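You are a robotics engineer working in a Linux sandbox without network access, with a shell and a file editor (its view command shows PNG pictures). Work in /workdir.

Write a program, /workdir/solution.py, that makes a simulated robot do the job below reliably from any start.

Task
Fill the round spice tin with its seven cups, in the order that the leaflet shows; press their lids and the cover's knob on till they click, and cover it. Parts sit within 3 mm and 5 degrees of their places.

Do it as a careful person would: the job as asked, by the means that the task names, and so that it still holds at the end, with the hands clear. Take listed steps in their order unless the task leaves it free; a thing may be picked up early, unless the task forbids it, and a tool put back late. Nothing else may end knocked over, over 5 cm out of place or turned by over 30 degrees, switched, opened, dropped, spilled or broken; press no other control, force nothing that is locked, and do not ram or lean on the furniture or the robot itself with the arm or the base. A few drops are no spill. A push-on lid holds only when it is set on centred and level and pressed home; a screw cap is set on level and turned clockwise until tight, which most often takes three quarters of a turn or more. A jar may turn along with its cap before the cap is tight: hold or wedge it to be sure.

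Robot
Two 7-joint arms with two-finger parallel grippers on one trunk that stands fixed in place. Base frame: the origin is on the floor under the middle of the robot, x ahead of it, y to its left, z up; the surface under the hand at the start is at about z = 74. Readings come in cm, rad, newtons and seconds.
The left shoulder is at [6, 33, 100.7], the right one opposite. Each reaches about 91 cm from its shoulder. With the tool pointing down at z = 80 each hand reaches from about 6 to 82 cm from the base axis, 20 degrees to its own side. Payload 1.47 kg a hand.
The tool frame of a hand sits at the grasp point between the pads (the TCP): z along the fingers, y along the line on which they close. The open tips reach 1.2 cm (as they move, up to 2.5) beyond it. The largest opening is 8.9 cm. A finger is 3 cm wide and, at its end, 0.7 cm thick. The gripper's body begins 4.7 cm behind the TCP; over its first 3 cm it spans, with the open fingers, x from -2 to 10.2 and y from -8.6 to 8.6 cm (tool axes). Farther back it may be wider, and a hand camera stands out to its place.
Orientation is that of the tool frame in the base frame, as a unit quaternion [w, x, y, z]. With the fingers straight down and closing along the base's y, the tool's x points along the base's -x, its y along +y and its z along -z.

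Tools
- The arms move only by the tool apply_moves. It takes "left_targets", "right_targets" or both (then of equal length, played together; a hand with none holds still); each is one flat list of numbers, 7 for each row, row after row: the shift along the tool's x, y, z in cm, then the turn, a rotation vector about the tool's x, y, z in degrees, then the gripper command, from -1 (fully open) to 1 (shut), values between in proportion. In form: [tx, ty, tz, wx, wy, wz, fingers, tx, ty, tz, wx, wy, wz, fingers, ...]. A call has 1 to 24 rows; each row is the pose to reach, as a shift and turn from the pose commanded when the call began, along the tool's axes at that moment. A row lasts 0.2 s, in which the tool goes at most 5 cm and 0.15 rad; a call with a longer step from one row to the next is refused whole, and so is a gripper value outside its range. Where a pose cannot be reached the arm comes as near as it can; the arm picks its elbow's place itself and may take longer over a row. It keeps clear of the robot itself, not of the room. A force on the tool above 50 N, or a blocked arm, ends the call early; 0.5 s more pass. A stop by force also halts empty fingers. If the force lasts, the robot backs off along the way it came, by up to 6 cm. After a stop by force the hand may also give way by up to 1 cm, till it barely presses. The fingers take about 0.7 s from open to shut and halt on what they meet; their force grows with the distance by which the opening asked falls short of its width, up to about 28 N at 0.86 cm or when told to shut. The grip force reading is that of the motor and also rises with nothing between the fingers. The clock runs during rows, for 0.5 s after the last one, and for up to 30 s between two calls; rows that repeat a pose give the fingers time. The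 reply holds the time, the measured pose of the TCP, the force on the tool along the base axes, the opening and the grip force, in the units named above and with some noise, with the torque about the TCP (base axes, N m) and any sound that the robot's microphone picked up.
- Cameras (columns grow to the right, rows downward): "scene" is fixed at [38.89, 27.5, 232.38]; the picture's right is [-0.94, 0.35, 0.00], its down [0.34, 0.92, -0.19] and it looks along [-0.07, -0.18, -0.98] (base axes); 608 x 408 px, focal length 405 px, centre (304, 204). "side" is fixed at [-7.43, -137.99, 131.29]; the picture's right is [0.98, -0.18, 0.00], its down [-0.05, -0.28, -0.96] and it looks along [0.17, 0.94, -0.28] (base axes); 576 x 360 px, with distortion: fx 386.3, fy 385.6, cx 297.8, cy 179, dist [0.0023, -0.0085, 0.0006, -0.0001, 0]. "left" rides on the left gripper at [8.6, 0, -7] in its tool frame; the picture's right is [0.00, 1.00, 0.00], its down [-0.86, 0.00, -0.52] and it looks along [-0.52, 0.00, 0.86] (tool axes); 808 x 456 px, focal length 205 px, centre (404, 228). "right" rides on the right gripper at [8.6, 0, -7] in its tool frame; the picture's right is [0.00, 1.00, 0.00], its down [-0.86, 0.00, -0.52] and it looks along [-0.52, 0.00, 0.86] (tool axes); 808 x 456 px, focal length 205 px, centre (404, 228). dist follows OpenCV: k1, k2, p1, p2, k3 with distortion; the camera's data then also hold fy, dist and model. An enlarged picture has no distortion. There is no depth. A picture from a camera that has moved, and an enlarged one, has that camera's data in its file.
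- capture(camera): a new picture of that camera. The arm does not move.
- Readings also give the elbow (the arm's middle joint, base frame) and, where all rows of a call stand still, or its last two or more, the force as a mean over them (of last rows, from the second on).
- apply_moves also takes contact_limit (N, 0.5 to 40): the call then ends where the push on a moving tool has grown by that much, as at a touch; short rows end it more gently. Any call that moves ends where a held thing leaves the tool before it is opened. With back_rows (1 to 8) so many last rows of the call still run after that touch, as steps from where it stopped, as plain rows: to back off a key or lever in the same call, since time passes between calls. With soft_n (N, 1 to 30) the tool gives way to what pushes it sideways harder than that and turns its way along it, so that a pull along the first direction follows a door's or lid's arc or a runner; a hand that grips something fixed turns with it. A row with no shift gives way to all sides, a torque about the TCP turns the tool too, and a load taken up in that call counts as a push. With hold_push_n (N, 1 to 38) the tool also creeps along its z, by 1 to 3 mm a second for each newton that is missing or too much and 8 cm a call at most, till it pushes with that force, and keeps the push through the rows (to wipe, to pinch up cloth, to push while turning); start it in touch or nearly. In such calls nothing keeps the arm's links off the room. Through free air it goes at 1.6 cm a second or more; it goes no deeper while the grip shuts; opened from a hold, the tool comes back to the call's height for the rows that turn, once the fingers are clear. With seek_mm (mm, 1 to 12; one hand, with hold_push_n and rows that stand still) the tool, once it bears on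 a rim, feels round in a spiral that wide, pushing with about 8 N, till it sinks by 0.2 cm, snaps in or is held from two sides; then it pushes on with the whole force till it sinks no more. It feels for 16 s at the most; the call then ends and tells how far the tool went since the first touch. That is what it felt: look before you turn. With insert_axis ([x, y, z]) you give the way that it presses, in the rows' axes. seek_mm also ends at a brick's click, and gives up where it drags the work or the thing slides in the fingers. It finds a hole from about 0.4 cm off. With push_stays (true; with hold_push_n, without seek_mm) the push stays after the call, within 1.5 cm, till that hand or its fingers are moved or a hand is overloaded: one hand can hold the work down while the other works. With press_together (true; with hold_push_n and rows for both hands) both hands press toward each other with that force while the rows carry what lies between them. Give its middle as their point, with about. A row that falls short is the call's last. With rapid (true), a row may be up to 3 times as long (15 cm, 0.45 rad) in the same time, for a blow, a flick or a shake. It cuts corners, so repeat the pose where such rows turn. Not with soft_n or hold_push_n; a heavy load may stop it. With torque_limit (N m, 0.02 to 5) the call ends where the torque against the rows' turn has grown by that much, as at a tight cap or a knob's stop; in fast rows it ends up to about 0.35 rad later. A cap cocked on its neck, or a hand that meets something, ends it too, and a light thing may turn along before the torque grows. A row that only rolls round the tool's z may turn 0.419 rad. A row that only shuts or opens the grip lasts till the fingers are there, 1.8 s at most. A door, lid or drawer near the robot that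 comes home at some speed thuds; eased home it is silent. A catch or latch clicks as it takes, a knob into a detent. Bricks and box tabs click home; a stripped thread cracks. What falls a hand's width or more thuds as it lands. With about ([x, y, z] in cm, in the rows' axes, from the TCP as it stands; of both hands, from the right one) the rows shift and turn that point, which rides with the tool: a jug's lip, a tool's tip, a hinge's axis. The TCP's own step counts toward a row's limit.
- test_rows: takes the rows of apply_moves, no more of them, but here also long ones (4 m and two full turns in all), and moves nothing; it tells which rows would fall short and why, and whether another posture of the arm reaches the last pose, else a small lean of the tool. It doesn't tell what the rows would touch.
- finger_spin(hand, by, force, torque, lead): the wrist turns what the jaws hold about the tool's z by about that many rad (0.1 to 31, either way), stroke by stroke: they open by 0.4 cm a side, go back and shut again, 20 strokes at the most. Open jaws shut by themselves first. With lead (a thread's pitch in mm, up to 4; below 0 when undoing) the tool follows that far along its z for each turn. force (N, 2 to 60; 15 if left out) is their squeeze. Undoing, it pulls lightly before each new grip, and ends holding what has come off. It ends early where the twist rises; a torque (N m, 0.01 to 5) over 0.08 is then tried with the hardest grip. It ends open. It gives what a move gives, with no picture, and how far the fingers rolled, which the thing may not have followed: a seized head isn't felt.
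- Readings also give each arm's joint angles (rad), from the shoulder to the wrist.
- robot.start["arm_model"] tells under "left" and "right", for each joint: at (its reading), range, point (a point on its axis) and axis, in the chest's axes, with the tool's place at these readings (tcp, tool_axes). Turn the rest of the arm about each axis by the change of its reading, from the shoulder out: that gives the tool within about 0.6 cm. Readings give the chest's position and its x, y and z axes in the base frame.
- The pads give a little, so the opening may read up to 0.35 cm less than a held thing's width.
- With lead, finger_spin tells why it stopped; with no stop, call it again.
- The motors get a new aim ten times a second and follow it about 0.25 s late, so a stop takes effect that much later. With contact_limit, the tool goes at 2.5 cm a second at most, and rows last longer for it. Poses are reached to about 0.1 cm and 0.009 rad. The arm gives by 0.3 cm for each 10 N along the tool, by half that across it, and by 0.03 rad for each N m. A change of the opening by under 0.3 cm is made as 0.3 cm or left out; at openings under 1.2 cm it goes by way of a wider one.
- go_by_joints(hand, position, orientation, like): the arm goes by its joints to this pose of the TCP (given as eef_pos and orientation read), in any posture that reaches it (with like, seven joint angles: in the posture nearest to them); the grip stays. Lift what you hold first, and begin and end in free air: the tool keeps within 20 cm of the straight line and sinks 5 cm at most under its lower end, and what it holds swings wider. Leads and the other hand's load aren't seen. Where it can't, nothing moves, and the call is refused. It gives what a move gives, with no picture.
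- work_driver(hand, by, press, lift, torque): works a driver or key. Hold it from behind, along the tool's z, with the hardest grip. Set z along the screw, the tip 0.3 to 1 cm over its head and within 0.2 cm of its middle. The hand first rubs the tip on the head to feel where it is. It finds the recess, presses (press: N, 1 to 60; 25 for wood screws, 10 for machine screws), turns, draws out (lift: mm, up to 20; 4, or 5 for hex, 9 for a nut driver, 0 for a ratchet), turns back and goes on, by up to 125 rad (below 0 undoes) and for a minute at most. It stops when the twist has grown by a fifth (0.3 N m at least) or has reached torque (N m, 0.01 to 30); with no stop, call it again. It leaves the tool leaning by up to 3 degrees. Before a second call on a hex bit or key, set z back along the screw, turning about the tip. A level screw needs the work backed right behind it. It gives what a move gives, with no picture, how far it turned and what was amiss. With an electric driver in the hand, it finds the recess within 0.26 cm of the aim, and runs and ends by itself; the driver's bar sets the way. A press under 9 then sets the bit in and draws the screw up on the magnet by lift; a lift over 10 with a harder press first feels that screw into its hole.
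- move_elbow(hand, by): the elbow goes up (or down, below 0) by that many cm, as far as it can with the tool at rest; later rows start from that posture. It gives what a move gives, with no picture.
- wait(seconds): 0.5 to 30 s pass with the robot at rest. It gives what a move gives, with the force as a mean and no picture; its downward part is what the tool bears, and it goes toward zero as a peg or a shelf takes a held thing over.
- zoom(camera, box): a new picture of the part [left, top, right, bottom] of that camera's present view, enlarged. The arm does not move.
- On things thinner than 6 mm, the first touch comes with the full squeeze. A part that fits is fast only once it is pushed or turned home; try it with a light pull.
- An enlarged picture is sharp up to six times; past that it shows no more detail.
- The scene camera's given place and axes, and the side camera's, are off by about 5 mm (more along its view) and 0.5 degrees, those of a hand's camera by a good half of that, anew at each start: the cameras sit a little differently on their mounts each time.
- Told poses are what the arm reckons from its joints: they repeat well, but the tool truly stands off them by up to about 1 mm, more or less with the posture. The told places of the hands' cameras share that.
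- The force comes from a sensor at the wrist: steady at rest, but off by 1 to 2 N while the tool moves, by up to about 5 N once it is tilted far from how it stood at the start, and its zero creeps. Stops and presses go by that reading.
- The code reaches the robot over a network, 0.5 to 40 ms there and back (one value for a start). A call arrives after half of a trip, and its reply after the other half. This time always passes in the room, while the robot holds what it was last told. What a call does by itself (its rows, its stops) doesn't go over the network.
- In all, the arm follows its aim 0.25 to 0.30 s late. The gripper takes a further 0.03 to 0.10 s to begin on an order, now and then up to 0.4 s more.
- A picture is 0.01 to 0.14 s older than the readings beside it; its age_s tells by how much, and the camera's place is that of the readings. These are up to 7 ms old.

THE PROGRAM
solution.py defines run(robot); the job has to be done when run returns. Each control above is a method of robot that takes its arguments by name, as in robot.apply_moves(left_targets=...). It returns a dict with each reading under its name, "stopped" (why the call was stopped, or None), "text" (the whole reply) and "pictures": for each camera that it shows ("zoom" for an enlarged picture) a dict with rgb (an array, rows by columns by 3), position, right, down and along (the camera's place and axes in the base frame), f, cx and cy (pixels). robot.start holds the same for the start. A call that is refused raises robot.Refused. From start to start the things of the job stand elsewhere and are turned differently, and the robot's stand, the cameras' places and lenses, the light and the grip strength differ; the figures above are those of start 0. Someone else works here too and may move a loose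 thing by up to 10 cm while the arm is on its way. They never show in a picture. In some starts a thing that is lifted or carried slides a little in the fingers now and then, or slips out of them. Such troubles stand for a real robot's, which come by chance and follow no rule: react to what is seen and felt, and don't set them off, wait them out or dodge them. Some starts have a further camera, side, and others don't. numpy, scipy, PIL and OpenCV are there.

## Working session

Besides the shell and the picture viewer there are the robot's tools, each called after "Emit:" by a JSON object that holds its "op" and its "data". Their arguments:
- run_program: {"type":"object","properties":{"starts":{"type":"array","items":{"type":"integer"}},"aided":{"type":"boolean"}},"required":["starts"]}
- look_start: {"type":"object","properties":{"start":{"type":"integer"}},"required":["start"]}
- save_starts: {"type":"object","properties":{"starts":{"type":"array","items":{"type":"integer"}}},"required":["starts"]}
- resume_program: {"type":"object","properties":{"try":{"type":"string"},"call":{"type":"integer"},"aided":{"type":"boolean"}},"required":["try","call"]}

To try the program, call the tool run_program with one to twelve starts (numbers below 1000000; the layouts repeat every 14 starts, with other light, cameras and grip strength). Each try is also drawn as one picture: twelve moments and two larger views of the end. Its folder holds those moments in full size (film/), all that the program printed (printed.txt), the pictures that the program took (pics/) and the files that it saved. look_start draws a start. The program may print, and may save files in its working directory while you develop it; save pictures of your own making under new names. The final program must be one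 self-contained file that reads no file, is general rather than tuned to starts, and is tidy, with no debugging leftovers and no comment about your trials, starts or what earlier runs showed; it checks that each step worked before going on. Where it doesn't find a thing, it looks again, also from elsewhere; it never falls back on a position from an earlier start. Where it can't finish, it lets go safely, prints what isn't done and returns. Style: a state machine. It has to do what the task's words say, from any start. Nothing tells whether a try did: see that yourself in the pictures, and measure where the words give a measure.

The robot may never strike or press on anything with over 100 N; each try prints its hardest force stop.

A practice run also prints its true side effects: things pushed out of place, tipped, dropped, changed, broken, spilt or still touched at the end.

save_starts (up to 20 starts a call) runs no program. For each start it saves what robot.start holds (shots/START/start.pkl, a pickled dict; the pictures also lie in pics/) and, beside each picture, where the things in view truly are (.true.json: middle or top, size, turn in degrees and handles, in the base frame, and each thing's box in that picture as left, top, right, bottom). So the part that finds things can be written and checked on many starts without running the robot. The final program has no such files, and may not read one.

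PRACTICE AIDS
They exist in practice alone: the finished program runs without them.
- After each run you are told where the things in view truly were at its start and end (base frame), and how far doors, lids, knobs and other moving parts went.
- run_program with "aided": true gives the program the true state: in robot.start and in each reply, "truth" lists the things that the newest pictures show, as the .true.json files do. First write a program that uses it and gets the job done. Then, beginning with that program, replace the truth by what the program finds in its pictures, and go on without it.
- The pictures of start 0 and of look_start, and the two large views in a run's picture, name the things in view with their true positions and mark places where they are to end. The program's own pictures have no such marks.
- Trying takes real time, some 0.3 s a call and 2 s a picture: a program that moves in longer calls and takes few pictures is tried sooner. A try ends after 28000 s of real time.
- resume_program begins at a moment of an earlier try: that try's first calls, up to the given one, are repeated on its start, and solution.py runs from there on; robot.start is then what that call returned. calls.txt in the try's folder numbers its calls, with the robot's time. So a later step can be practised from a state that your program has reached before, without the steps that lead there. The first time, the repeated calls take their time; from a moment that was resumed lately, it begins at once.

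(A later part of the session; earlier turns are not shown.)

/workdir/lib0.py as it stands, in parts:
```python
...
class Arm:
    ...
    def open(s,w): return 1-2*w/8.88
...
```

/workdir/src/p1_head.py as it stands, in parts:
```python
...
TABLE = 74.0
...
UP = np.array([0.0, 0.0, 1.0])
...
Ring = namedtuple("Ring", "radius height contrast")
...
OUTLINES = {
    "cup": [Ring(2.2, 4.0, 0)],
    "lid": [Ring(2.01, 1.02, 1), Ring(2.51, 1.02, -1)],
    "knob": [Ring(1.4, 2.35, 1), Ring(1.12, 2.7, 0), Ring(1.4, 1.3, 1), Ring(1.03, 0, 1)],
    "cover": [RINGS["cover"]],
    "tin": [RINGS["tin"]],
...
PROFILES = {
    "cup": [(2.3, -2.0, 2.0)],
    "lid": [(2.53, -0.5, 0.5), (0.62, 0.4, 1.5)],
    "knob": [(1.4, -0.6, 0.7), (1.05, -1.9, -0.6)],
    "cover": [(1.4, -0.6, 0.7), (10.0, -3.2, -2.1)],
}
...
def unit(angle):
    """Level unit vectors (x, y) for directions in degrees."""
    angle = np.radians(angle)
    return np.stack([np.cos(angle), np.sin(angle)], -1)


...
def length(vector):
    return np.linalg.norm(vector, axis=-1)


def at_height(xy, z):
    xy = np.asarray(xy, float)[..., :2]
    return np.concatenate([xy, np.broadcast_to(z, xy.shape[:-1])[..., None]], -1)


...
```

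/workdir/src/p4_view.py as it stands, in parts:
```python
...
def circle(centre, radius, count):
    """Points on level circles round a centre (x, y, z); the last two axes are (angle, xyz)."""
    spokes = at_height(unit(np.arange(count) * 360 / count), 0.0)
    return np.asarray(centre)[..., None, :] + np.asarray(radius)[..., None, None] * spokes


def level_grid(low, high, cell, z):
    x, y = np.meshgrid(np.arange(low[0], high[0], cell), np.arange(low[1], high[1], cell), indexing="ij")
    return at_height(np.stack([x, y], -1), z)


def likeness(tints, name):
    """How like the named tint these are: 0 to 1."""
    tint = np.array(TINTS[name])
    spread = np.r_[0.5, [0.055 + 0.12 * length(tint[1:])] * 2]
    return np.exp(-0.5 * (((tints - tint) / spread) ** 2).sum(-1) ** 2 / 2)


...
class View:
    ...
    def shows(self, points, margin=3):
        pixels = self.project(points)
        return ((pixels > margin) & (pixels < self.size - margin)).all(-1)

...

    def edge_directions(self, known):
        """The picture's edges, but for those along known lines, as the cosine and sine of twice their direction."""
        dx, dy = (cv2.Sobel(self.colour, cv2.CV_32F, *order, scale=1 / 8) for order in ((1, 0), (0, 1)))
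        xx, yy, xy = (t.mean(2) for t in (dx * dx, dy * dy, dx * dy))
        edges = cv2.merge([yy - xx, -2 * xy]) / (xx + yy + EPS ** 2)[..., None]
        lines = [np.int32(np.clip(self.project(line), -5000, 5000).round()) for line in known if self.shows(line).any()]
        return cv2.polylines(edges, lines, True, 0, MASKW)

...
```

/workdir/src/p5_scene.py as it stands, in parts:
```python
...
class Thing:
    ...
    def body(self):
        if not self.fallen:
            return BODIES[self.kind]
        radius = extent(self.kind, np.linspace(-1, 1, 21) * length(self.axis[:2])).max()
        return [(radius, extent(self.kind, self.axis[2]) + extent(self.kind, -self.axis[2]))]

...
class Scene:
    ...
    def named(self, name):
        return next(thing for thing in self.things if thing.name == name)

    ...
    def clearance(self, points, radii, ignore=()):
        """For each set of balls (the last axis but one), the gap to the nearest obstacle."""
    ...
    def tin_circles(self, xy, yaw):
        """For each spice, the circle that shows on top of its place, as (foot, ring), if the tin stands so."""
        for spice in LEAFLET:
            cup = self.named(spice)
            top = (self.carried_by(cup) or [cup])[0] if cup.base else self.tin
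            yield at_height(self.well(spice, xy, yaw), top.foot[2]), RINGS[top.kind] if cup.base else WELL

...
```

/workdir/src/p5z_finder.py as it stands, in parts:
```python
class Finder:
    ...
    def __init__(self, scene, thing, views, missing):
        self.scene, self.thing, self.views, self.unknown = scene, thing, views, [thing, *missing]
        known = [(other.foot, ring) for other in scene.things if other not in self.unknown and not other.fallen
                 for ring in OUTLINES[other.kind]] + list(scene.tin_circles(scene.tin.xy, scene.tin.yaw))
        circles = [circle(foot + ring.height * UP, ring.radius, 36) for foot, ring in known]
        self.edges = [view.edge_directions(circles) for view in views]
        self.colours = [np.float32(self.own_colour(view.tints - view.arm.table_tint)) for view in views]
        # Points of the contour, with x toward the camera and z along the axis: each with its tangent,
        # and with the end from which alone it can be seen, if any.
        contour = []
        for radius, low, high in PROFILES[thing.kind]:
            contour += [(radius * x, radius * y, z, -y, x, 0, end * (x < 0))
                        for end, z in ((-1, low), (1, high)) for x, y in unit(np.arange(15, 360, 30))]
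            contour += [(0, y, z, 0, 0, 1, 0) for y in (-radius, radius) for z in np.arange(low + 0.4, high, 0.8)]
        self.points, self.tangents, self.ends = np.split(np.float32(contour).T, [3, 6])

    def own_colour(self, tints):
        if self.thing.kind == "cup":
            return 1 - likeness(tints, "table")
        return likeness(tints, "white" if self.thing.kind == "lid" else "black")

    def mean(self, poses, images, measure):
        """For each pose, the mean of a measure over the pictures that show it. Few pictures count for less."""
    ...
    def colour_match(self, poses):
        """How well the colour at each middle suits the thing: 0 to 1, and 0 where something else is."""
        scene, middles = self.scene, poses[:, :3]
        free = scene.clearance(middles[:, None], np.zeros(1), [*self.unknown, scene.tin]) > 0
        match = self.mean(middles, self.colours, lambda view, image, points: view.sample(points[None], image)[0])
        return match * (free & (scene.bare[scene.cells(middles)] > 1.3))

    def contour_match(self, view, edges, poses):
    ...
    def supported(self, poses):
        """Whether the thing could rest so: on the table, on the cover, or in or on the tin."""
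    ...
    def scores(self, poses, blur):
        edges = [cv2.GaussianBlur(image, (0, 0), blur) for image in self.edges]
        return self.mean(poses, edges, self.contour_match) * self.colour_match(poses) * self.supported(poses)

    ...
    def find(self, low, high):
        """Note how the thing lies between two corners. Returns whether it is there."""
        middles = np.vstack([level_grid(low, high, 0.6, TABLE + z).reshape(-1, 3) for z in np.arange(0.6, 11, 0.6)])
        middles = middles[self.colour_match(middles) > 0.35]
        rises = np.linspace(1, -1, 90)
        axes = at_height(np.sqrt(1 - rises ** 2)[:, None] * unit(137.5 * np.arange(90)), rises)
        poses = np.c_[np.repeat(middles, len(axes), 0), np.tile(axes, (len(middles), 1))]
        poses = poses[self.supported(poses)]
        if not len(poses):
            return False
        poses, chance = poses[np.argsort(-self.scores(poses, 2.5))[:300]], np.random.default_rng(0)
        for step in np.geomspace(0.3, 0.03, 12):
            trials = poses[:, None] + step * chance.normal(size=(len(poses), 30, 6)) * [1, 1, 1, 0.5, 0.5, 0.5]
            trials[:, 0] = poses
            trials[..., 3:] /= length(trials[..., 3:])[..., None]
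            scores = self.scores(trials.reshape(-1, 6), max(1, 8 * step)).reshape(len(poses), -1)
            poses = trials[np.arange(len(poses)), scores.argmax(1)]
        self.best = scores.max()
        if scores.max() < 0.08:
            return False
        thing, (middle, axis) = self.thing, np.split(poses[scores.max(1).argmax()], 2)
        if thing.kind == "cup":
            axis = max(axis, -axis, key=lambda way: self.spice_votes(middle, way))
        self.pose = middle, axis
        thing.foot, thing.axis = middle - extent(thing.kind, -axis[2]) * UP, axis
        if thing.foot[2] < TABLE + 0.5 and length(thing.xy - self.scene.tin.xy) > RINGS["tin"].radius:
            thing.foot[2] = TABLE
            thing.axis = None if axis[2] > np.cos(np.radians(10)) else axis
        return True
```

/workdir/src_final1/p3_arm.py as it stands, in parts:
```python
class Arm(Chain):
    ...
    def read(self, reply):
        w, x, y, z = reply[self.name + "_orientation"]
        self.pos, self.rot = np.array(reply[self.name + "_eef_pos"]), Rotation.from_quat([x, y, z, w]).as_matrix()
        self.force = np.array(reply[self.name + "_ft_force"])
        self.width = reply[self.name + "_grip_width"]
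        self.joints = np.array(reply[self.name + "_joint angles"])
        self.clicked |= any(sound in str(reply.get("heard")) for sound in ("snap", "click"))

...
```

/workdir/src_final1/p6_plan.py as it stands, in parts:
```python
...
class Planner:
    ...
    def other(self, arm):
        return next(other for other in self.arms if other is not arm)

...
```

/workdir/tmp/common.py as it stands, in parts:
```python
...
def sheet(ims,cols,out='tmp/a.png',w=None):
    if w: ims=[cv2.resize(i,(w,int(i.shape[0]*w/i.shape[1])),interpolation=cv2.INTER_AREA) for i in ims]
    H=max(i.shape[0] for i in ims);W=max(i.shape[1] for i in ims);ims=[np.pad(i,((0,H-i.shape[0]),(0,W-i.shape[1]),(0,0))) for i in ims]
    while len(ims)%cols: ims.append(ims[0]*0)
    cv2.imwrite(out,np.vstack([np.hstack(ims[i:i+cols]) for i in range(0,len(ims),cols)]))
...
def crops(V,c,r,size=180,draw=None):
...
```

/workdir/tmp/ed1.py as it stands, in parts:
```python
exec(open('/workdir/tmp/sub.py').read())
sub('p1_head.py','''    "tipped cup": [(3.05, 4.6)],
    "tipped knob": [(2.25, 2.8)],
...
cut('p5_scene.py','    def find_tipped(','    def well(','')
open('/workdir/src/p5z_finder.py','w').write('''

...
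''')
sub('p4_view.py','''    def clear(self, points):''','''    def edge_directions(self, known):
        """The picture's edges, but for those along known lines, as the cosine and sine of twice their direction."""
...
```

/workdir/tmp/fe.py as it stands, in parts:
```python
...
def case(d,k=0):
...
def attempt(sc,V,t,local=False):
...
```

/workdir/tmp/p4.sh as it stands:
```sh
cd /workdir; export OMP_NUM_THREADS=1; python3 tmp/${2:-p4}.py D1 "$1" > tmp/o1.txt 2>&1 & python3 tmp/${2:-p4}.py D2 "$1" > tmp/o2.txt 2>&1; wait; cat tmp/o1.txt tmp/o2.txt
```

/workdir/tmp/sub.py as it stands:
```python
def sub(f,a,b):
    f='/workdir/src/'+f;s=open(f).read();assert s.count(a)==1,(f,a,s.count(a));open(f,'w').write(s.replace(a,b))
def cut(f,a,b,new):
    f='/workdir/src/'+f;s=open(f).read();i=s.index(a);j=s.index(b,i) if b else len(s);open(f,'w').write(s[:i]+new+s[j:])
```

```bash
cd /workdir; cat > tmp/ed2.py <<'EOF'
exec(open('/workdir/tmp/sub.py').read())
sub('p5z_finder.py','''        known = [(other.foot, ring) for other in scene.things if other not in self.unknown and not other.fallen
                 for ring in OUTLINES[other.kind]] + list(scene.tin_circles(scene.tin.xy, scene.tin.yaw))
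''','''        known = [(other.foot, ring) for other in scene.things if other not in self.unknown and not other.fallen
                 for ring in [*OUTLINES[other.kind], Ring(*other.body[-1], 0)][:None if TOPS and other.kind == "lid" else -1]]
        known += scene.tin_circles(scene.tin.xy, scene.tin.yaw)
''')
sub('p5z_finder.py','''        self.edges = [view.edge_directions(circles) for view in views]
        self.colours = [np.float32(self.own_colour(view.tints - view.arm.table_tint)) for view in views]
''','''        self.colours = [np.float32(self.own_colour(view.tints - view.arm.table_tint)) for view in views]
        self.edges = [view.edge_directions(circles, OWN[thing.kind] * colour) for view, colour in zip(views, self.colours)]
''')
sub('p5z_finder.py','''        scene, middles = self.scene, poses[:, :3]
        free = scene.clearance(middles[:, None], np.zeros(1), [*self.unknown, scene.tin]) > 0
''','''        scene, middles = self.scene, poses[:, :3]
        free = scene.clearance(middles[:, None], np.zeros(1), [*self.unknown, scene.tin]) > LEAST[self.thing.kind]
        if poses.shape[1] == 6 and self.thing.kind == "lid":
            middles = middles + OFF * poses[:, 3:]
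''')
sub('p4_view.py','def edge_directions(self, known):','def edge_directions(self, known, extra):')
sub('p4_view.py','''        dx, dy = (cv2.Sobel(self.colour, cv2.CV_32F, *order, scale=1 / 8) for order in ((1, 0), (0, 1)))
        xx, yy, xy = (t.mean(2) for t in (dx * dx, dy * dy, dx * dy))
        edges''','''        dx, dy = (cv2.Sobel(np.dstack([self.colour, extra]), cv2.CV_32F, *order, scale=1 / 8) for order in ((1, 0), (0, 1)))
        xx, yy, xy = (t.sum(2) / 3 for t in (dx * dx, dy * dy, dx * dy))
        edges''')
EOF
python3 tmp/ed2.py; time sh tmp/p4.sh "EPS=.035;MASKW=5;TOPS=1;OFF=.5;OWN=dict(cup=0,lid=0,knob=1);LEAST=dict(cup=1.2,knob=.6,lid=-.3);STEEL=np.array([.07,.05]);KINDS=['lid','knob']"
```

```text
0423 lid   z76.3 t  0: 0.34 err 0.1 +0.1 t8 F 10s | knob  z75.3 t 76: 0.17 err 0.4 +0.2 t23 F 7s BAD
0428 lid   z75.1 t153: 0.48 err 0.0 +0.1 t149 F 9s
04210 lid   z76.3 t  0: 0.38 err 0.1 +0.0 t1 F 9s | knob  z75.4 t 93: 0.13 err 1.1 +0.1 t72 F 9s BAD
0431 lid   z75.0 t180: 0.48 err 0.0 +0.1 t176 F 10s | lid   z78.6 t100: 0.27 err 26.2 -2.7 t145 F 10s BAD | lid   z79.6 t  0: 0.28 err 0.1 +0.1 t1 F 11s | knob  z79.1 t 54: 0.12 err 0.1 +0.1 t51 F 7s
0435 lid   z78.3 t116: 0.26 err 28.7 -2.4 t145 F 9s BAD | lid   z75.0 t180: 0.54 err 0.1 +0.1 t179 F 8s | lid   z79.4 t  0: 0.32 err 0.2 +0.0 t2 F 7s | knob  z78.4 t  9: 0.12 err 0.3 +0.4 t177 F 6s BAD
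0439 lid   z78.9 t 20: 0.33 err 0.1 +0.2 t25 F 8s | lid   z78.9 t141: 0.31 err 17.1 -3.0 t145 F 8s BAD | lid   z75.0 t180: 0.56 err 0.1 +0.2 t178 F 8s | knob  z78.6 t118: 0.13 err 62.2 -2.4 t48 F 6s BAD
04311 lid   z79.4 t  0: 0.36 err 0.0 +0.1 t6 F 10s | lid   z80.5 t 29: 0.35 err 0.1 +0.0 t28 F 9s | lid   z75.1 t152: 0.46 err 0.0 +0.1 t152 F 9s | knob  z78.7 t 56: 0.12 err 59.0 -2.6 t52 F 6s BAD
029203 knob  z75.3 t 76: 0.24 err 0.2 +0.1 t29 F 10s BAD
030208 knob  z75.4 t 90: 0.21 err 0.3 +0.0 t20 F 11s BAD
037205 knob  z75.4 t 90: 0.25 err 0.1 +0.3 t85 F 9s
real	2m12.726s
user	4m3.217s
sys	0m3.362s
```

```bash
cd /workdir; cat > tmp/q1.py <<'EOF'
exec(open('/workdir/tmp/fe.py').read())
ims=[]
for d in ['042_start3','042_start10','029_start203','030_start208','043_start5','043_start9']:
    sc,V=case(d);t=sc.named('knob');c=np.array(t.x['centre'])
    W=sorted([v for v in V if v.shows(c,15)],key=lambda v:length(v.told_place-c))
    print(d,len(W),[int(length(v.told_place-c)) for v in W])
    C=crops(W,c,3,150)[:10];ims+=C+[C[0]*0]*(10-len(C))
sheet(ims,10)
EOF
python3 tmp/q1.py; grep -n "def shape_match" -A32 src_final1/p5_scene.py
```

```text
042_start3 15 [39, 40, 41, 43, 44, 45, 46, 50, 50, 52, 53, 55, 56, 60, 62]
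042_start10 4 [55, 56, 57, 66]
029_start203 12 [39, 42, 42, 43, 43, 44, 45, 48, 50, 53, 53, 59]
030_start208 11 [36, 36, 41, 42, 43, 43, 44, 47, 49, 52, 59]
043_start5 11 [29, 31, 38, 39, 39, 40, 41, 43, 44, 47, 50]
043_start9 17 [25, 28, 32, 33, 38, 38, 40, 40, 40, 41, 41, 42, 44, 44, 46, 50, 51]
63:def shape_match(kind, grid, axes, views):
64-    """For each direction of a thing's axis and each point of a grid on the table, how well the pictures suit
65-    the thing being there so. Level cuts through it are compared with where they agree on its colour."""
66-    profile, radius, offsets = PROFILES[kind], BODIES[kind][0][0], grid[:55, :55] - grid[27, 27]
67-    match = np.zeros((len(axes), *grid.shape[:2]), np.float32)
68-    for height in radius * np.array([1, 1.45, 1.7, 1.9]):
69-        points, colour, count = grid + height * UP, 0.0, 0.1
70-        for view in views:
71-            tints, shown = view.sample(points, view.tints) - view.arm.table_tint, view.shows(points)
72-            colour += shown * (np.clip(tints[..., 0], -0.2, 0.5) / 0.7 if kind == "cup" else likeness(tints, "black"))
73-            count += shown
74-        for i, axis in enumerate(axes):
75-            cut = offsets if axis[2] else offsets + (height - radius) * UP
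76-            along, out = cut @ axis, length(np.cross(cut, axis))
77-            depth = np.max([np.min([r - out, along - low, high - along], 0) for r, low, high in profile], 0)
78-            inner, outer = (np.maximum(side * depth, 0) * np.exp(-(depth / 0.25) ** 2) for side in (1, -1))
79-            match[i] += cv2.filter2D(np.float32(colour / count), -1, inner / inner.sum() - outer / outer.sum()) / 4
80-    return match
81-
82-
83-def spice_votes(foot, yaw, views):
84-    """Above zero if this end of a lying cup shows spice; below zero if it mirrors the table, as the bottom does."""
85-    radius, _, end = PROFILES["cup"][0]
86-    axis, steps = at_height(unit(yaw), 0.0), np.linspace(-0.8, 0.8, 3)[:, None]
87-    points = foot + end * axis + (radius + 0.3 + steps[:, None]) * UP + steps * np.cross(axis, UP)
88-    votes = 0.0
89-    for view in views:
90-        ray = view.told_place - points[1, 1]
91-        tint = np.median(view.sample(points, view.tints), (0, 1)) - view.arm.table_tint
92-        votes += view.shows(points).all() * max(0, ray @ axis / length(ray) - 0.1) * np.sign(length(tint[1:]) - 0.08)
93-    return votes
94-
95-
```

View /workdir/tmp/a.png

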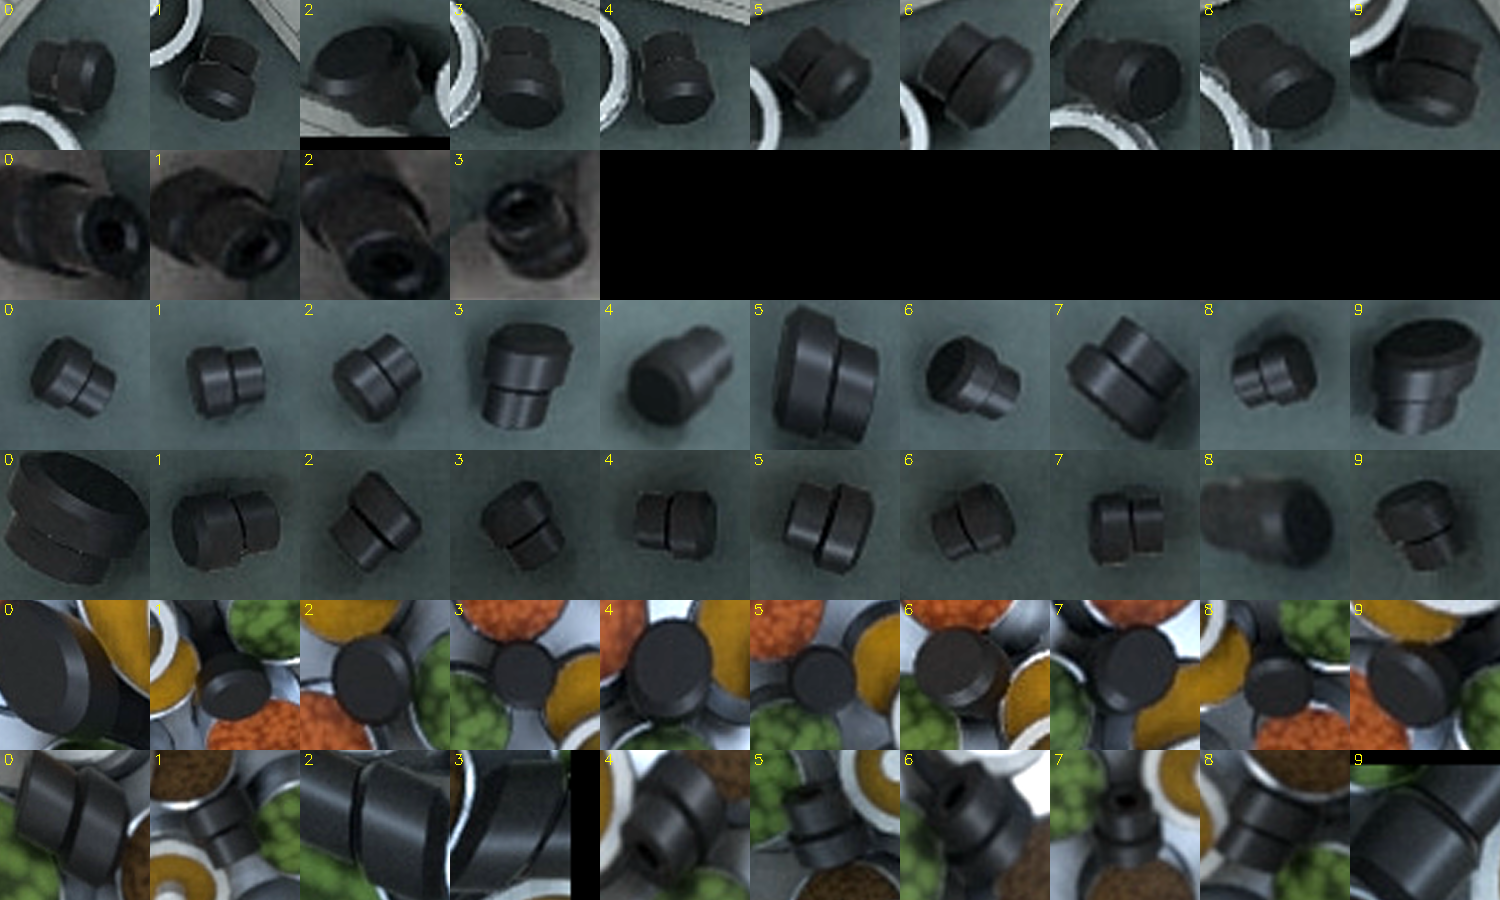

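```bash
cd /workdir; cat > tmp/q2.py <<'EOF'
exec(open('/workdir/tmp/fe.py').read())
EPS=.035;MASKW=5;TOPS=1;OFF=.5;OWN=dict(cup=0,lid=0,knob=1);LEAST=dict(cup=1.2,knob=.6,lid=-.3);STEEL=np.array([.07,.05])
VAR=eval(sys.argv[2])
for d in eval(sys.argv[1]):
    sc,V=case(d);t=sc.named('knob');out=[]
    for v in VAR:
        exec(v);out.append(attempt(sc,V,t,True)[0][6:].split(': ')[-1].replace(' err','').rsplit('s',1)[0][:-2])
    print(d[:3]+d[9:].ljust(3),t.x['centre'][2],str(t.x['tilt']).rjust(3),' | '.join(o.ljust(21) for o in out),flush=True)
EOF
time sh tmp/p4.sh "['PROFILES[\"knob\"]=[(1.4,-.6,.45),(1.12,.8,.8),(1.03,-1.9,-.7)];OWN[\"knob\"]=1;EPS=.035','OWN[\"knob\"]=0','EPS=.02','OWN[\"knob\"]=.3','EPS=.01;OWN[\"knob\"]=0']" q2
```

```text
0423   75.3  76 0.19 0.0 +0.2 t79 F   | 0.18 0.0 +0.1 t77 F   | 0.19 0.1 +0.2 t78 F   | 0.19 0.0 +0.2 t79 F   | 0.19 0.1 +0.1 t78 F  
0428   75.4   0 0.33 0.1 +0.0 t1 -    | 0.31 0.1 +0.1 t1 -    | 0.32 0.1 +0.0 t1 -    | 0.33 0.1 +0.1 t1 -    | 0.33 0.1 +0.0 t1 -   
04210  75.4  93 0.12 1.2 -0.1 t53 F   | 0.11 1.2 -0.1 t52 F   | 0.12 1.2 -0.1 t54 F   | 0.12 1.3 +0.0 t53 F   | 0.13 1.1 -0.1 t53 F  
0431   79.1  54 0.11 0.1 +0.0 t55 F   | 0.11 0.1 +0.0 t54 F   | 0.12 0.1 +0.0 t54 F   | 0.12 0.1 +0.0 t55 F   | 0.12 0.1 +0.0 t54 F  
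0435   78.4   9 0.11 0.1 -0.2 t5 F    | 0.11 0.2 +0.1 t10 F   | 0.12 0.1 -0.2 t5 F    | 0.12 0.1 -0.2 t5 F    | 0.12 0.1 -0.2 t5 F   
0439   78.6 118 0.08 0.3 +0.5 t59 F   | 0.09 1.2 +0.9 t121 F  | 0.09 1.2 +0.9 t119 F  | 0.09 1.2 +1.1 t120 F  | 0.10 0.8 +0.7 t89 F  
04311  78.7  56 0.10 1.3 +0.6 t56 F   | 0.10 1.3 +0.6 t56 F   | 0.11 1.3 +0.6 t56 F   | 0.11 1.3 +0.6 t57 F   | 0.12 0.8 +0.9 t170 F 
029203 75.3  76 0.23 0.2 +0.2 t24 F   | 0.20 0.2 +0.2 t24 F   | 0.22 0.3 +0.2 t24 F   | 0.22 0.2 +0.2 t24 F   | 0.23 0.6 +0.4 t12 F  
030208 75.4  90 0.20 0.2 +0.7 t164 F  | 0.18 0.4 -0.4 t2 -    | 0.20 0.4 -0.4 t3 -    | 0.21 0.4 -0.4 t3 -    | 0.22 0.4 -0.4 t3 -   
037205 75.4  90 0.27 0.1 +0.2 t88 F   | 0.24 0.1 +0.2 t88 F   | 0.25 0.1 +0.2 t88 F   | 0.26 0.1 +0.2 t88 F   | 0.26 0.1 +0.2 t89 F  
real	2m0.183s
user	3m35.171s
sys	0m3.382s
```

```bash
cd /workdir; cat > tmp/ed2.py <<'EOF'
exec(open('/workdir/tmp/sub.py').read())
cut('p5z_finder.py','''        middles = np.vstack([level_grid(low''','''        for step in np.geomspace''','''        cell = CELLS[self.thing.kind]
        middles = np.vstack([level_grid(low, high, cell, TABLE + z).reshape(-1, 3) for z in np.arange(0.6, 11, cell)])
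        middles = middles[self.colour_match(middles) > CMIN]
        rises = np.linspace(1, -1, 90)
        axes = at_height(np.sqrt(1 - rises ** 2)[:, None] * unit(137.5 * np.arange(90)), rises)
        poses = np.c_[np.repeat(middles, len(axes), 0), np.tile(axes, (len(middles), 1))]
        if not len(poses):
            return False
        scores = np.float32(self.supported(poses))
        scores[scores > 0] = self.scores(poses[scores > 0], BLUR)
        best = np.argsort(-scores.reshape(len(middles), -1), 0)[:NBEST] * len(axes) + np.arange(len(axes))
        poses, chance = poses[best.ravel()], np.random.default_rng(0)
''')
EOF
python3 tmp/ed2.py; sed -i 's/^EPS=.035;/CELLS=dict(cup=.6,lid=.6,knob=.6);CMIN=.35;BLUR=2.5;NBEST=4;PROFILES["knob"]=[(1.4,-.6,.45),(1.12,.8,.8),(1.03,-1.9,-.7)];EPS=.02;/; s/knob=1);LEAST/knob=0);LEAST/' tmp/q2.py; time sh tmp/p4.sh "['CELLS[\"knob\"]=.6;BLUR=2.5;CMIN=.35','CELLS[\"knob\"]=.3','BLUR=1.5','CMIN=.2']" q2
```

```text
0423   75.3  76 0.19 0.1 +0.2 t78 F   | 0.19 0.0 +0.1 t78 F   | 0.19 0.1 +0.1 t78 F   | 0.19 0.1 +0.1 t78 F  
0428   75.4   0 0.32 0.1 +0.0 t2 -    | 0.32 0.1 +0.1 t1 -    | 0.32 0.1 +0.1 t1 -    | 0.32 0.1 +0.1 t1 -   
04210  75.4  93 0.12 1.1 -0.1 t54 F   | 0.12 1.2 -0.1 t54 F   | 0.12 1.2 -0.1 t54 F   | 0.12 1.2 -0.1 t54 F  
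0431   79.1  54 0.12 0.1 +0.0 t55 F   | 0.12 0.1 +0.0 t55 F   | 0.12 0.1 +0.1 t55 F   | 0.12 0.1 +0.1 t55 F  
0435   78.4   9 0.12 0.1 -0.2 t5 F    | 0.12 0.2 -0.2 t5 F    | 0.12 0.1 -0.2 t5 F    | 0.12 0.1 -0.2 t5 F   
0439   78.6 118 0.09 1.2 +1.0 t120 F  | 0.09 1.2 +0.9 t120 F  | 0.09 1.2 +0.9 t120 F  | 0.09 1.2 +0.9 t120 F 
04311  78.7  56 0.11 1.3 +0.6 t56 F   | 0.11 1.3 +0.6 t56 F   | 0.11 1.3 +0.6 t56 F   | 0.11 1.3 +0.6 t56 F  
029203 75.3  76 0.22 0.3 +0.2 t23 F   | 0.22 0.3 +0.2 t23 F   | 0.22 0.3 +0.2 t24 F   | 0.22 0.3 +0.2 t24 F  
030208 75.4  90 0.20 0.4 -0.4 t3 -    | 0.20 0.4 -0.4 t2 -    | 0.20 0.4 -0.4 t3 -    | 0.20 0.4 -0.4 t3 -   
037205 75.4  90 0.25 0.1 +0.2 t88 F   | 0.25 0.1 +0.2 t88 F   | 0.25 0.1 +0.2 t89 F   | 0.25 0.1 +0.2 t89 F  
real	2m37.667s
user	4m24.193s
sys	0m14.682s
```

```bash
cd /workdir; cat >> tmp/fe.py <<'EOF'
def wire(kind,m,a):
    s=np.cross(a,[.3,.2,.9]);s/=length(s);B=np.array([np.cross(s,a),s,a])
    return np.vstack([circle(z*UP,r,20) for r,*e in PROFILES[kind] for z in e])@B+m
EOF
cat > tmp/q1.py <<'EOF'
exec(open('/workdir/tmp/fe.py').read())
exec(open('/workdir/tmp/q2.py').read().split('\n')[1])
ims=[]
for d in ['029_start203','030_start208','043_start11']:
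    sc,V=case(d);t=sc.named('knob');c=np.array(t.x['centre'])
    s,f=attempt(sc,V,t,True);print(s,V[0].arm.mount_error)
    for v,e,col in zip(V,f.edges,f.colours): v.e,v.c=e,col
    W=sorted([v for v in V if v.shows(c,15)],key=lambda v:length(v.told_place-c))
    C=crops(W,c,3,150,wire('knob',*f.pose))[:10];ims+=C+[C[0]*0]*(10-len(C))
    for v in W: v.rgb=np.uint8(np.dstack([length(v.e)*190,length(v.e)*190,v.c*190]))
    C=crops(W,c,3,150)[:10];ims+=C+[C[0]*0]*(10-len(C))
sheet(ims,10)
EOF
python3 tmp/q1.py
```

```text
knob  z75.3 t 76: 0.22 err 0.3 +0.2 t23 F 3s BAD [-0.07 -0.25  0.3  -0.01 -0.   -0.    0.  ]
knob  z75.4 t 90: 0.20 err 0.4 -0.4 t3 - 3s BAD [ 0.31  0.09 -0.04 -0.   -0.    0.    0.  ]
knob  z78.7 t 56: 0.11 err 1.3 +0.6 t56 F 5s BAD [ 0.09 -0.01 -0.1  -0.    0.01  0.    0.  ]
```

View /workdir/tmp/a.png

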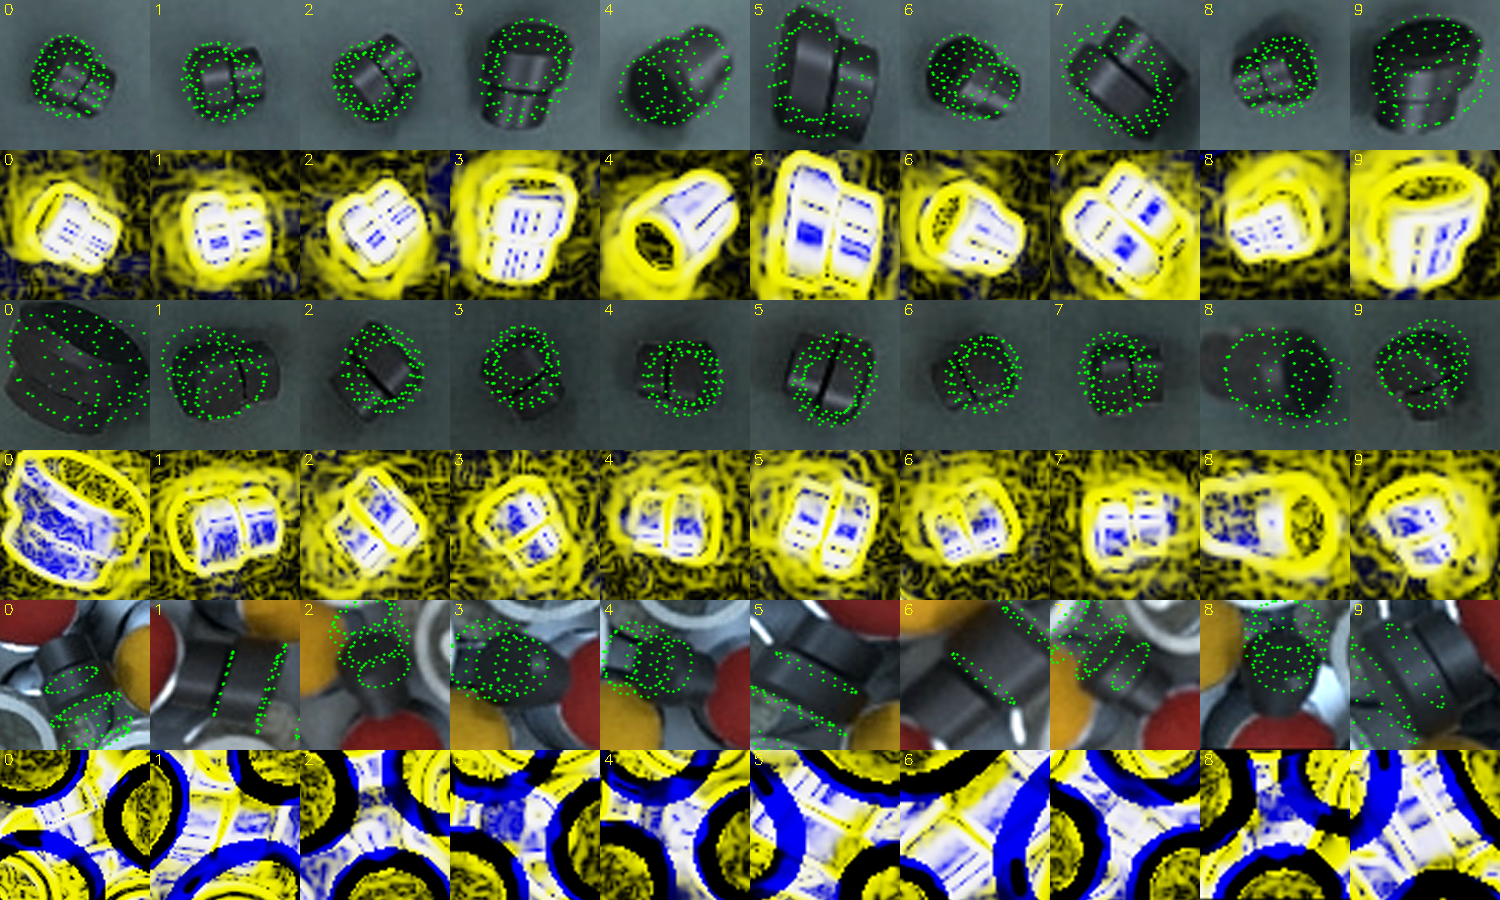

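```bash
cd /workdir; cat > tmp/ed2.py <<'EOF'
exec(open('/workdir/tmp/sub.py').read())
sub('p5z_finder.py','''self.contour_match) * self.colour_match(poses) * self''','''self.contour_match) * np.minimum(self.colour_match(poses), SAT) / SAT * self''')
sub('p5z_finder.py','''        return likeness(tints, "white" if self.thing.kind == "lid" else "black")''','''        if self.thing.kind == "lid":
            return likeness(tints, "white")
        return np.maximum(likeness(tints, "black"), tints[..., 0] < DARK)''')
sub('p5z_finder.py','scores.max() < 0.08','scores.max() < 0.03')
EOF
python3 tmp/ed2.py; sed -i 's/^CELLS=/SAT=1;DARK=-9;CELLS=/' tmp/q2.py; time sh tmp/p4.sh "['EPS=.02;SAT=.4;DARK=-9','EPS=.04','EPS=.07','EPS=.04;DARK=-.6','SAT=1']" q2
```

```text
0423   75.3  76 0.28 0.1 +0.0 t77 F   | 0.26 0.1 +0.1 t77 F   | 0.23 0.1 +0.1 t77 F   | 0.26 0.1 +0.1 t77 F   | 0.23 0.1 +0.1 t77 F  
0428   75.4   0 0.40 0.1 +0.1 t1 -    | 0.37 0.1 +0.0 t2 -    | 0.32 0.1 +0.0 t1 -    | 0.37 0.1 +0.0 t2 -    | 0.30 0.1 +0.0 t1 -   
04210  75.4  93 0.21 1.1 -0.0 t55 F   | 0.18 1.1 -0.0 t55 F   | 0.15 1.0 -0.0 t63 F   | 0.22 1.1 +0.4 t41 F   | 0.15 1.1 +0.4 t41 F  
0431   79.1  54 0.15 0.1 +0.0 t55 F   | 0.14 0.1 +0.0 t55 F   | 0.12 0.1 +0.0 t55 F   | 0.14 0.1 +0.0 t55 F   | 0.11 0.1 +0.0 t55 F  
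0435   78.4   9 0.17 0.2 +0.2 t9 F    | 0.16 0.2 +0.1 t9 F    | 0.13 0.2 +0.1 t10 F   | 0.16 0.2 +0.1 t9 F    | 0.13 0.2 +0.1 t10 F  
0439   78.6 118 0.13 1.0 +1.0 t97 F   | 0.11 1.4 +0.8 t128 F  | 0.10 1.3 +0.8 t128 F  | 0.11 1.3 +0.9 t129 F  | 0.10 1.4 +0.9 t128 F 
04311  78.7  56 0.15 1.3 +0.7 t56 F   | 0.14 1.3 +0.7 t56 F   | 0.12 1.2 +0.7 t57 F   | 0.14 1.3 +0.7 t56 F   | 0.11 1.3 +0.6 t56 F  
029203 75.3  76 0.32 0.6 +0.2 t170 F  | 0.29 0.2 +0.1 t77 F   | 0.26 0.2 +0.1 t77 F   | 0.29 0.2 +0.1 t77 F   | 0.25 0.2 +0.1 t77 F  
030208 75.4  90 0.27 0.2 +0.4 t168 F  | 0.24 0.1 +0.1 t91 F   | 0.21 0.1 +0.2 t91 F   | 0.24 0.1 +0.1 t91 F   | 0.20 0.1 +0.2 t91 F  
037205 75.4  90 0.32 0.2 -0.0 t90 F   | 0.30 0.2 -0.0 t90 F   | 0.27 0.2 -0.0 t91 F   | 0.30 0.2 -0.0 t90 F   | 0.26 0.2 -0.0 t90 F  
real	2m10.699s
user	4m3.214s
sys	0m2.955s
```

```bash
cd /workdir; cat > tmp/q3.py <<'EOF'
exec(open('/workdir/tmp/fe.py').read())
exec(open('/workdir/tmp/q2.py').read().split('\n')[1]);SAT=.4;EPS=.05
KINDS,VAR=eval(sys.argv[2])
for d in eval(sys.argv[1]):
    sc,V=case(d)
    for t in sc.things[1:]:
        if t.odd: t.axis=np.array([.7,0,.7])
    for t in sc.things[1:]:
        if t.odd and t.kind in KINDS:
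            out=[]
            for v in VAR:
                exec(v);s=attempt(sc,V,t)[0].split(': ')[-1].replace(' err','').split(' ');out.append(' '.join(s[:4]+s[6:]))
            print(d[:3]+d[9:].ljust(3),t.name[:5],t.x['centre'][2],str(t.x['tilt']).rjust(3),' | '.join(o.ljust(22) for o in out),flush=True)
EOF
time sh tmp/p4.sh "['lid'],['TOPS=1;OFF=.5;SAT=.4;MASKW=5','OFF=0','SAT=1','SAT=.4;TOPS=0']" q3
```

```text
0423   lid 76.3   0 0.39 0.0 +0.0 t2       | 0.39 0.0 +0.0 t2       | 0.28 0.0 +0.4 t11      | 0.39 0.0 +0.0 t2      
0428   lid 75.1 153 0.56 0.0 +0.1 t149     | 0.56 0.0 +0.1 t150     | 0.46 0.0 +0.0 t149     | 0.56 0.0 +0.1 t150    
04210  lid 76.3   0 0.49 0.1 +0.0 t1       | 0.49 0.1 -0.0 t1       | 0.32 0.2 +0.2 t10      | 0.49 0.1 -0.0 t1      
0431   lid 75.0 180 0.55 0.1 +0.1 t176     | 0.55 0.0 +0.1 t176     | 0.46 0.0 +0.0 t176     | 0.55 0.0 +0.1 t176    
0431   lid 78.6 100 0.22 0.1 +0.0 t100     | 0.23 16.5 -1.9 t119 BAD | 0.18 16.7 -2.0 t119 BAD | 0.30 8.0 +0.9 t173 BAD
0431   lid 79.6   0 0.33 0.1 -0.0 t1       | 0.33 0.1 -0.1 t1       | 0.21 0.1 +0.0 t0       | 0.34 0.1 -0.0 t2      
0435   lid 78.3 116 0.23 0.2 +0.3 t117     | 0.23 0.2 +0.3 t117     | 0.14 28.1 -2.0 t81 BAD | 0.30 23.7 -3.1 t13 BAD
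0435   lid 75.0 180 0.57 0.1 +0.1 t179     | 0.57 0.1 +0.1 t179     | 0.51 0.1 +0.1 t179     | 0.57 0.1 +0.1 t179    
0435   lid 79.4   0 0.35 0.2 +0.0 t1       | 0.35 0.2 +0.0 t1       | 0.29 0.1 +0.1 t3       | 0.35 0.2 +0.0 t1      
0439   lid 78.9  20 0.38 0.1 +0.1 t24      | 0.38 0.1 +0.1 t24      | 0.26 0.2 +0.9 t160 BAD | 0.38 0.1 +0.1 t24     
0439   lid 78.9 141 0.29 0.1 +0.0 t140     | 0.29 0.1 +0.0 t140     | 0.17 0.2 -0.0 t141     | 0.32 6.7 +0.7 t173 BAD
0439   lid 75.0 180 0.59 0.1 +0.2 t177     | 0.59 0.1 +0.2 t177     | 0.53 0.1 +0.2 t178     | 0.59 0.1 +0.2 t177    
04311  lid 79.4   0 0.41 0.0 -0.0 t2       | 0.41 0.0 -0.0 t2       | 0.30 0.1 +0.1 t6       | 0.41 0.0 -0.0 t2      
04311  lid 80.5  29 0.37 0.1 +0.0 t29      | 0.37 0.1 +0.0 t28      | 0.31 0.1 +0.1 t24      | 0.37 0.1 +0.0 t28     
04311  lid 75.1 152 0.48 0.0 +0.0 t152     | 0.48 0.0 +0.1 t152     | 0.35 0.1 -0.3 t163     | 0.48 0.0 +0.1 t152    
real	6m46.428s
user	11m23.574s
sys	0m10.196s
```

```bash
cd /workdir; cat > tmp/ed2.py <<'EOF'
exec(open('/workdir/tmp/sub.py').read())
sub('p5z_finder.py','[:None if TOPS and other.kind == "lid" else -1]]',']')
sub('p5z_finder.py','''        self.edges = [view.edge_directions(circles, OWN[thing.kind] * colour) for view, colour in zip(views, self.colours)]
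''','''        self.edges = [view.edge_directions(circles) for view in views]
''')
sub('p5z_finder.py','''        if poses.shape[1] == 6 and self.thing.kind == "lid":
            middles = middles + OFF * poses[:, 3:]
''','')
sub('p5z_finder.py','''        if self.thing.kind == "lid":
            return likeness(tints, "white")
        return np.maximum(likeness(tints, "black"), tints[..., 0] < DARK)''','''        return likeness(tints, "white" if self.thing.kind == "lid" else "black")''')
sub('p4_view.py','def edge_directions(self, known, extra):','def edge_directions(self, known):')
sub('p4_view.py','''        dx, dy = (cv2.Sobel(np.dstack([self.colour, extra]), cv2.CV_32F, *order, scale=1 / 8) for order in ((1, 0), (0, 1)))
        xx, yy, xy = (t.sum(2) / 3 for t in (dx * dx, dy * dy, dx * dy))
        edges''','''        dx, dy = (cv2.Sobel(self.colour, cv2.CV_32F, *order, scale=1 / 8) for order in ((1, 0), (0, 1)))
        xx, yy, xy = (t.mean(2) for t in (dx * dx, dy * dy, dx * dy))
        edges''')
sub('p4_view.py','EPS ** 2','0.05 ** 2');sub('p4_view.py','MASKW','5')
sub('p1_head.py','''    "knob": [(1.4, -0.6, 0.7), (1.05, -1.9, -0.6)],
    "cover": [(1.4, -0.6, 0.7), (10.0, -3.2, -2.1)],''','''    "knob": [(1.4, -0.6, 0.45), (1.12, 0.8, 0.8), (1.03, -1.9, -0.7)],
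    "cover": [(1.4, -0.6, 0.45), (1.12, 0.8, 0.8), (10.0, -3.2, -2.1)],''')
EOF
python3 tmp/ed2.py
cat > tmp/q4.py <<'EOF'
exec(open('/workdir/tmp/fe.py').read())
exec(open('/workdir/tmp/q2.py').read().split('\n')[1]);SAT=.4;LEAST=dict(cup=0,lid=0,knob=0)
ims=[]
for d in eval(sys.argv[1]):
    sc,V=case(d)
    for t in sc.things[1:]:
        if t.odd: t.axis=np.array([.7,0,.7])
    for t in sc.things[1:]:
        if t.odd and t.kind=='cup':
            s,f=attempt(sc,V,t);print(d,s,flush=True);m,a=f.pose
            W=sorted([v for v in V if v.shows(m,15)],key=lambda v:-(v.told_place-m)@a/length(v.told_place-m));W=W[:3]+W[-2:]
            ims+=crops(W,m,5,150,wire('cup',m,a)[20:])
sheet(ims,10,'tmp/%s.png'%sys.argv[1][:2])
EOF
ls runs | grep -E "^0(2[5-9]|3[0-2])"; time sh tmp/p4.sh "" q4
```

```text
025_start304
025_start305
026_start305
027_start304
028_start305
029_start203
030_start208
031_start208
032_start208
042_start3 masoo z80.1 t 30: 0.25 err 0.0 +0.1 t29 F 23s v7.1/0.0 yaw 65
042_start3 carda z80.1 t 59: 0.25 err 0.0 -0.1 t60 F 23s v5.1/0.0 yaw -67
042_start3 cumin z77.3 t  0: 0.34 err 0.0 +0.0 t4 F 21s v5.7/0.0 yaw 128
042_start8 masoo z77.3 t  0: 0.38 err 0.2 -0.2 t8 F 19s v3.6/0.0 yaw 66
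042_start8 carda z77.3 t 57: 0.20 err 0.0 -0.1 t60 F 19s v2.2/0.0 yaw 32
042_start8 cumin z80.7 t 90: 0.26 err 0.0 -0.0 t88 F 20s v0.1/-0.6 yaw 54
042_start10 chill z77.4 t125: 0.16 err 30.4 -1.5 t91 F 19s BAD v0.0/-2.7 yaw 66
042_start10 urad  z78.4 t 91: 0.25 err 0.2 +0.0 t92 F 17s v0.4/0.1 yaw 178
029_start203 turme z76.3 t 90: 0.40 err 0.2 -0.1 t92 F 24s v3.0/0.0 yaw 159
029_start203 chill z76.3 t 90: 0.34 err 0.1 -0.2 t90 F 25s v0.5/-0.7 yaw 97
029_start203 urad  z76.3 t 90: 0.34 err 0.1 -0.1 t90 F 23s v1.8/0.0 yaw 84
029_start203 musta z76.3 t 90: 0.34 err 0.0 -0.2 t90 F 24s v-0.3/-0.5 yaw -173
029_start203 cumin z76.3 t 90: 0.42 err 0.1 -0.1 t91 F 24s v0.5/0.0 yaw 12
030_start208 turme z76.3 t 90: 0.38 err 0.1 -0.1 t91 F 22s v0.8/-0.1 yaw -115
030_start208 chill z76.3 t 90: 0.39 err 0.0 -0.0 t90 F 21s v0.7/-0.1 yaw 38
030_start208 urad  z76.3 t 90: 0.39 err 0.0 +0.1 t91 F 19s v1.6/-0.0 yaw -43
030_start208 masoo z76.3 t 90: 0.34 err 0.1 -0.1 t89 F 19s v0.2/-0.4 yaw -11
030_start208 carda z76.3 t 90: 0.35 err 0.1 -0.1 t90 F 18s v0.4/-0.2 yaw 129
030_start208 cumin z76.3 t 90: 0.37 err 0.1 -0.1 t91 F 19s v0.2/0.0 yaw -13
037_start205 chill z76.3 t 90: 0.38 err 0.1 -0.1 t91 F 18s v0.7/0.0 yaw 1
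037_start205 urad  z76.3 t 90: 0.36 err 0.2 -0.1 t92 F 18s v1.4/0.0 yaw -41
037_start205 masoo z76.3 t 90: 0.43 err 0.1 +0.0 t90 F 18s v0.9/-1.4 yaw -97
037_start205 carda z76.3 t 90: 0.39 err 0.2 -0.0 t90 F 19s v0.4/0.0 yaw 23
037_start205 cumin z76.3 t 90: 0.33 err 0.2 -0.1 t89 F 19s v0.3/-1.6 yaw 38
real	5m54.522s
user	8m38.907s
sys	0m27.889s
```

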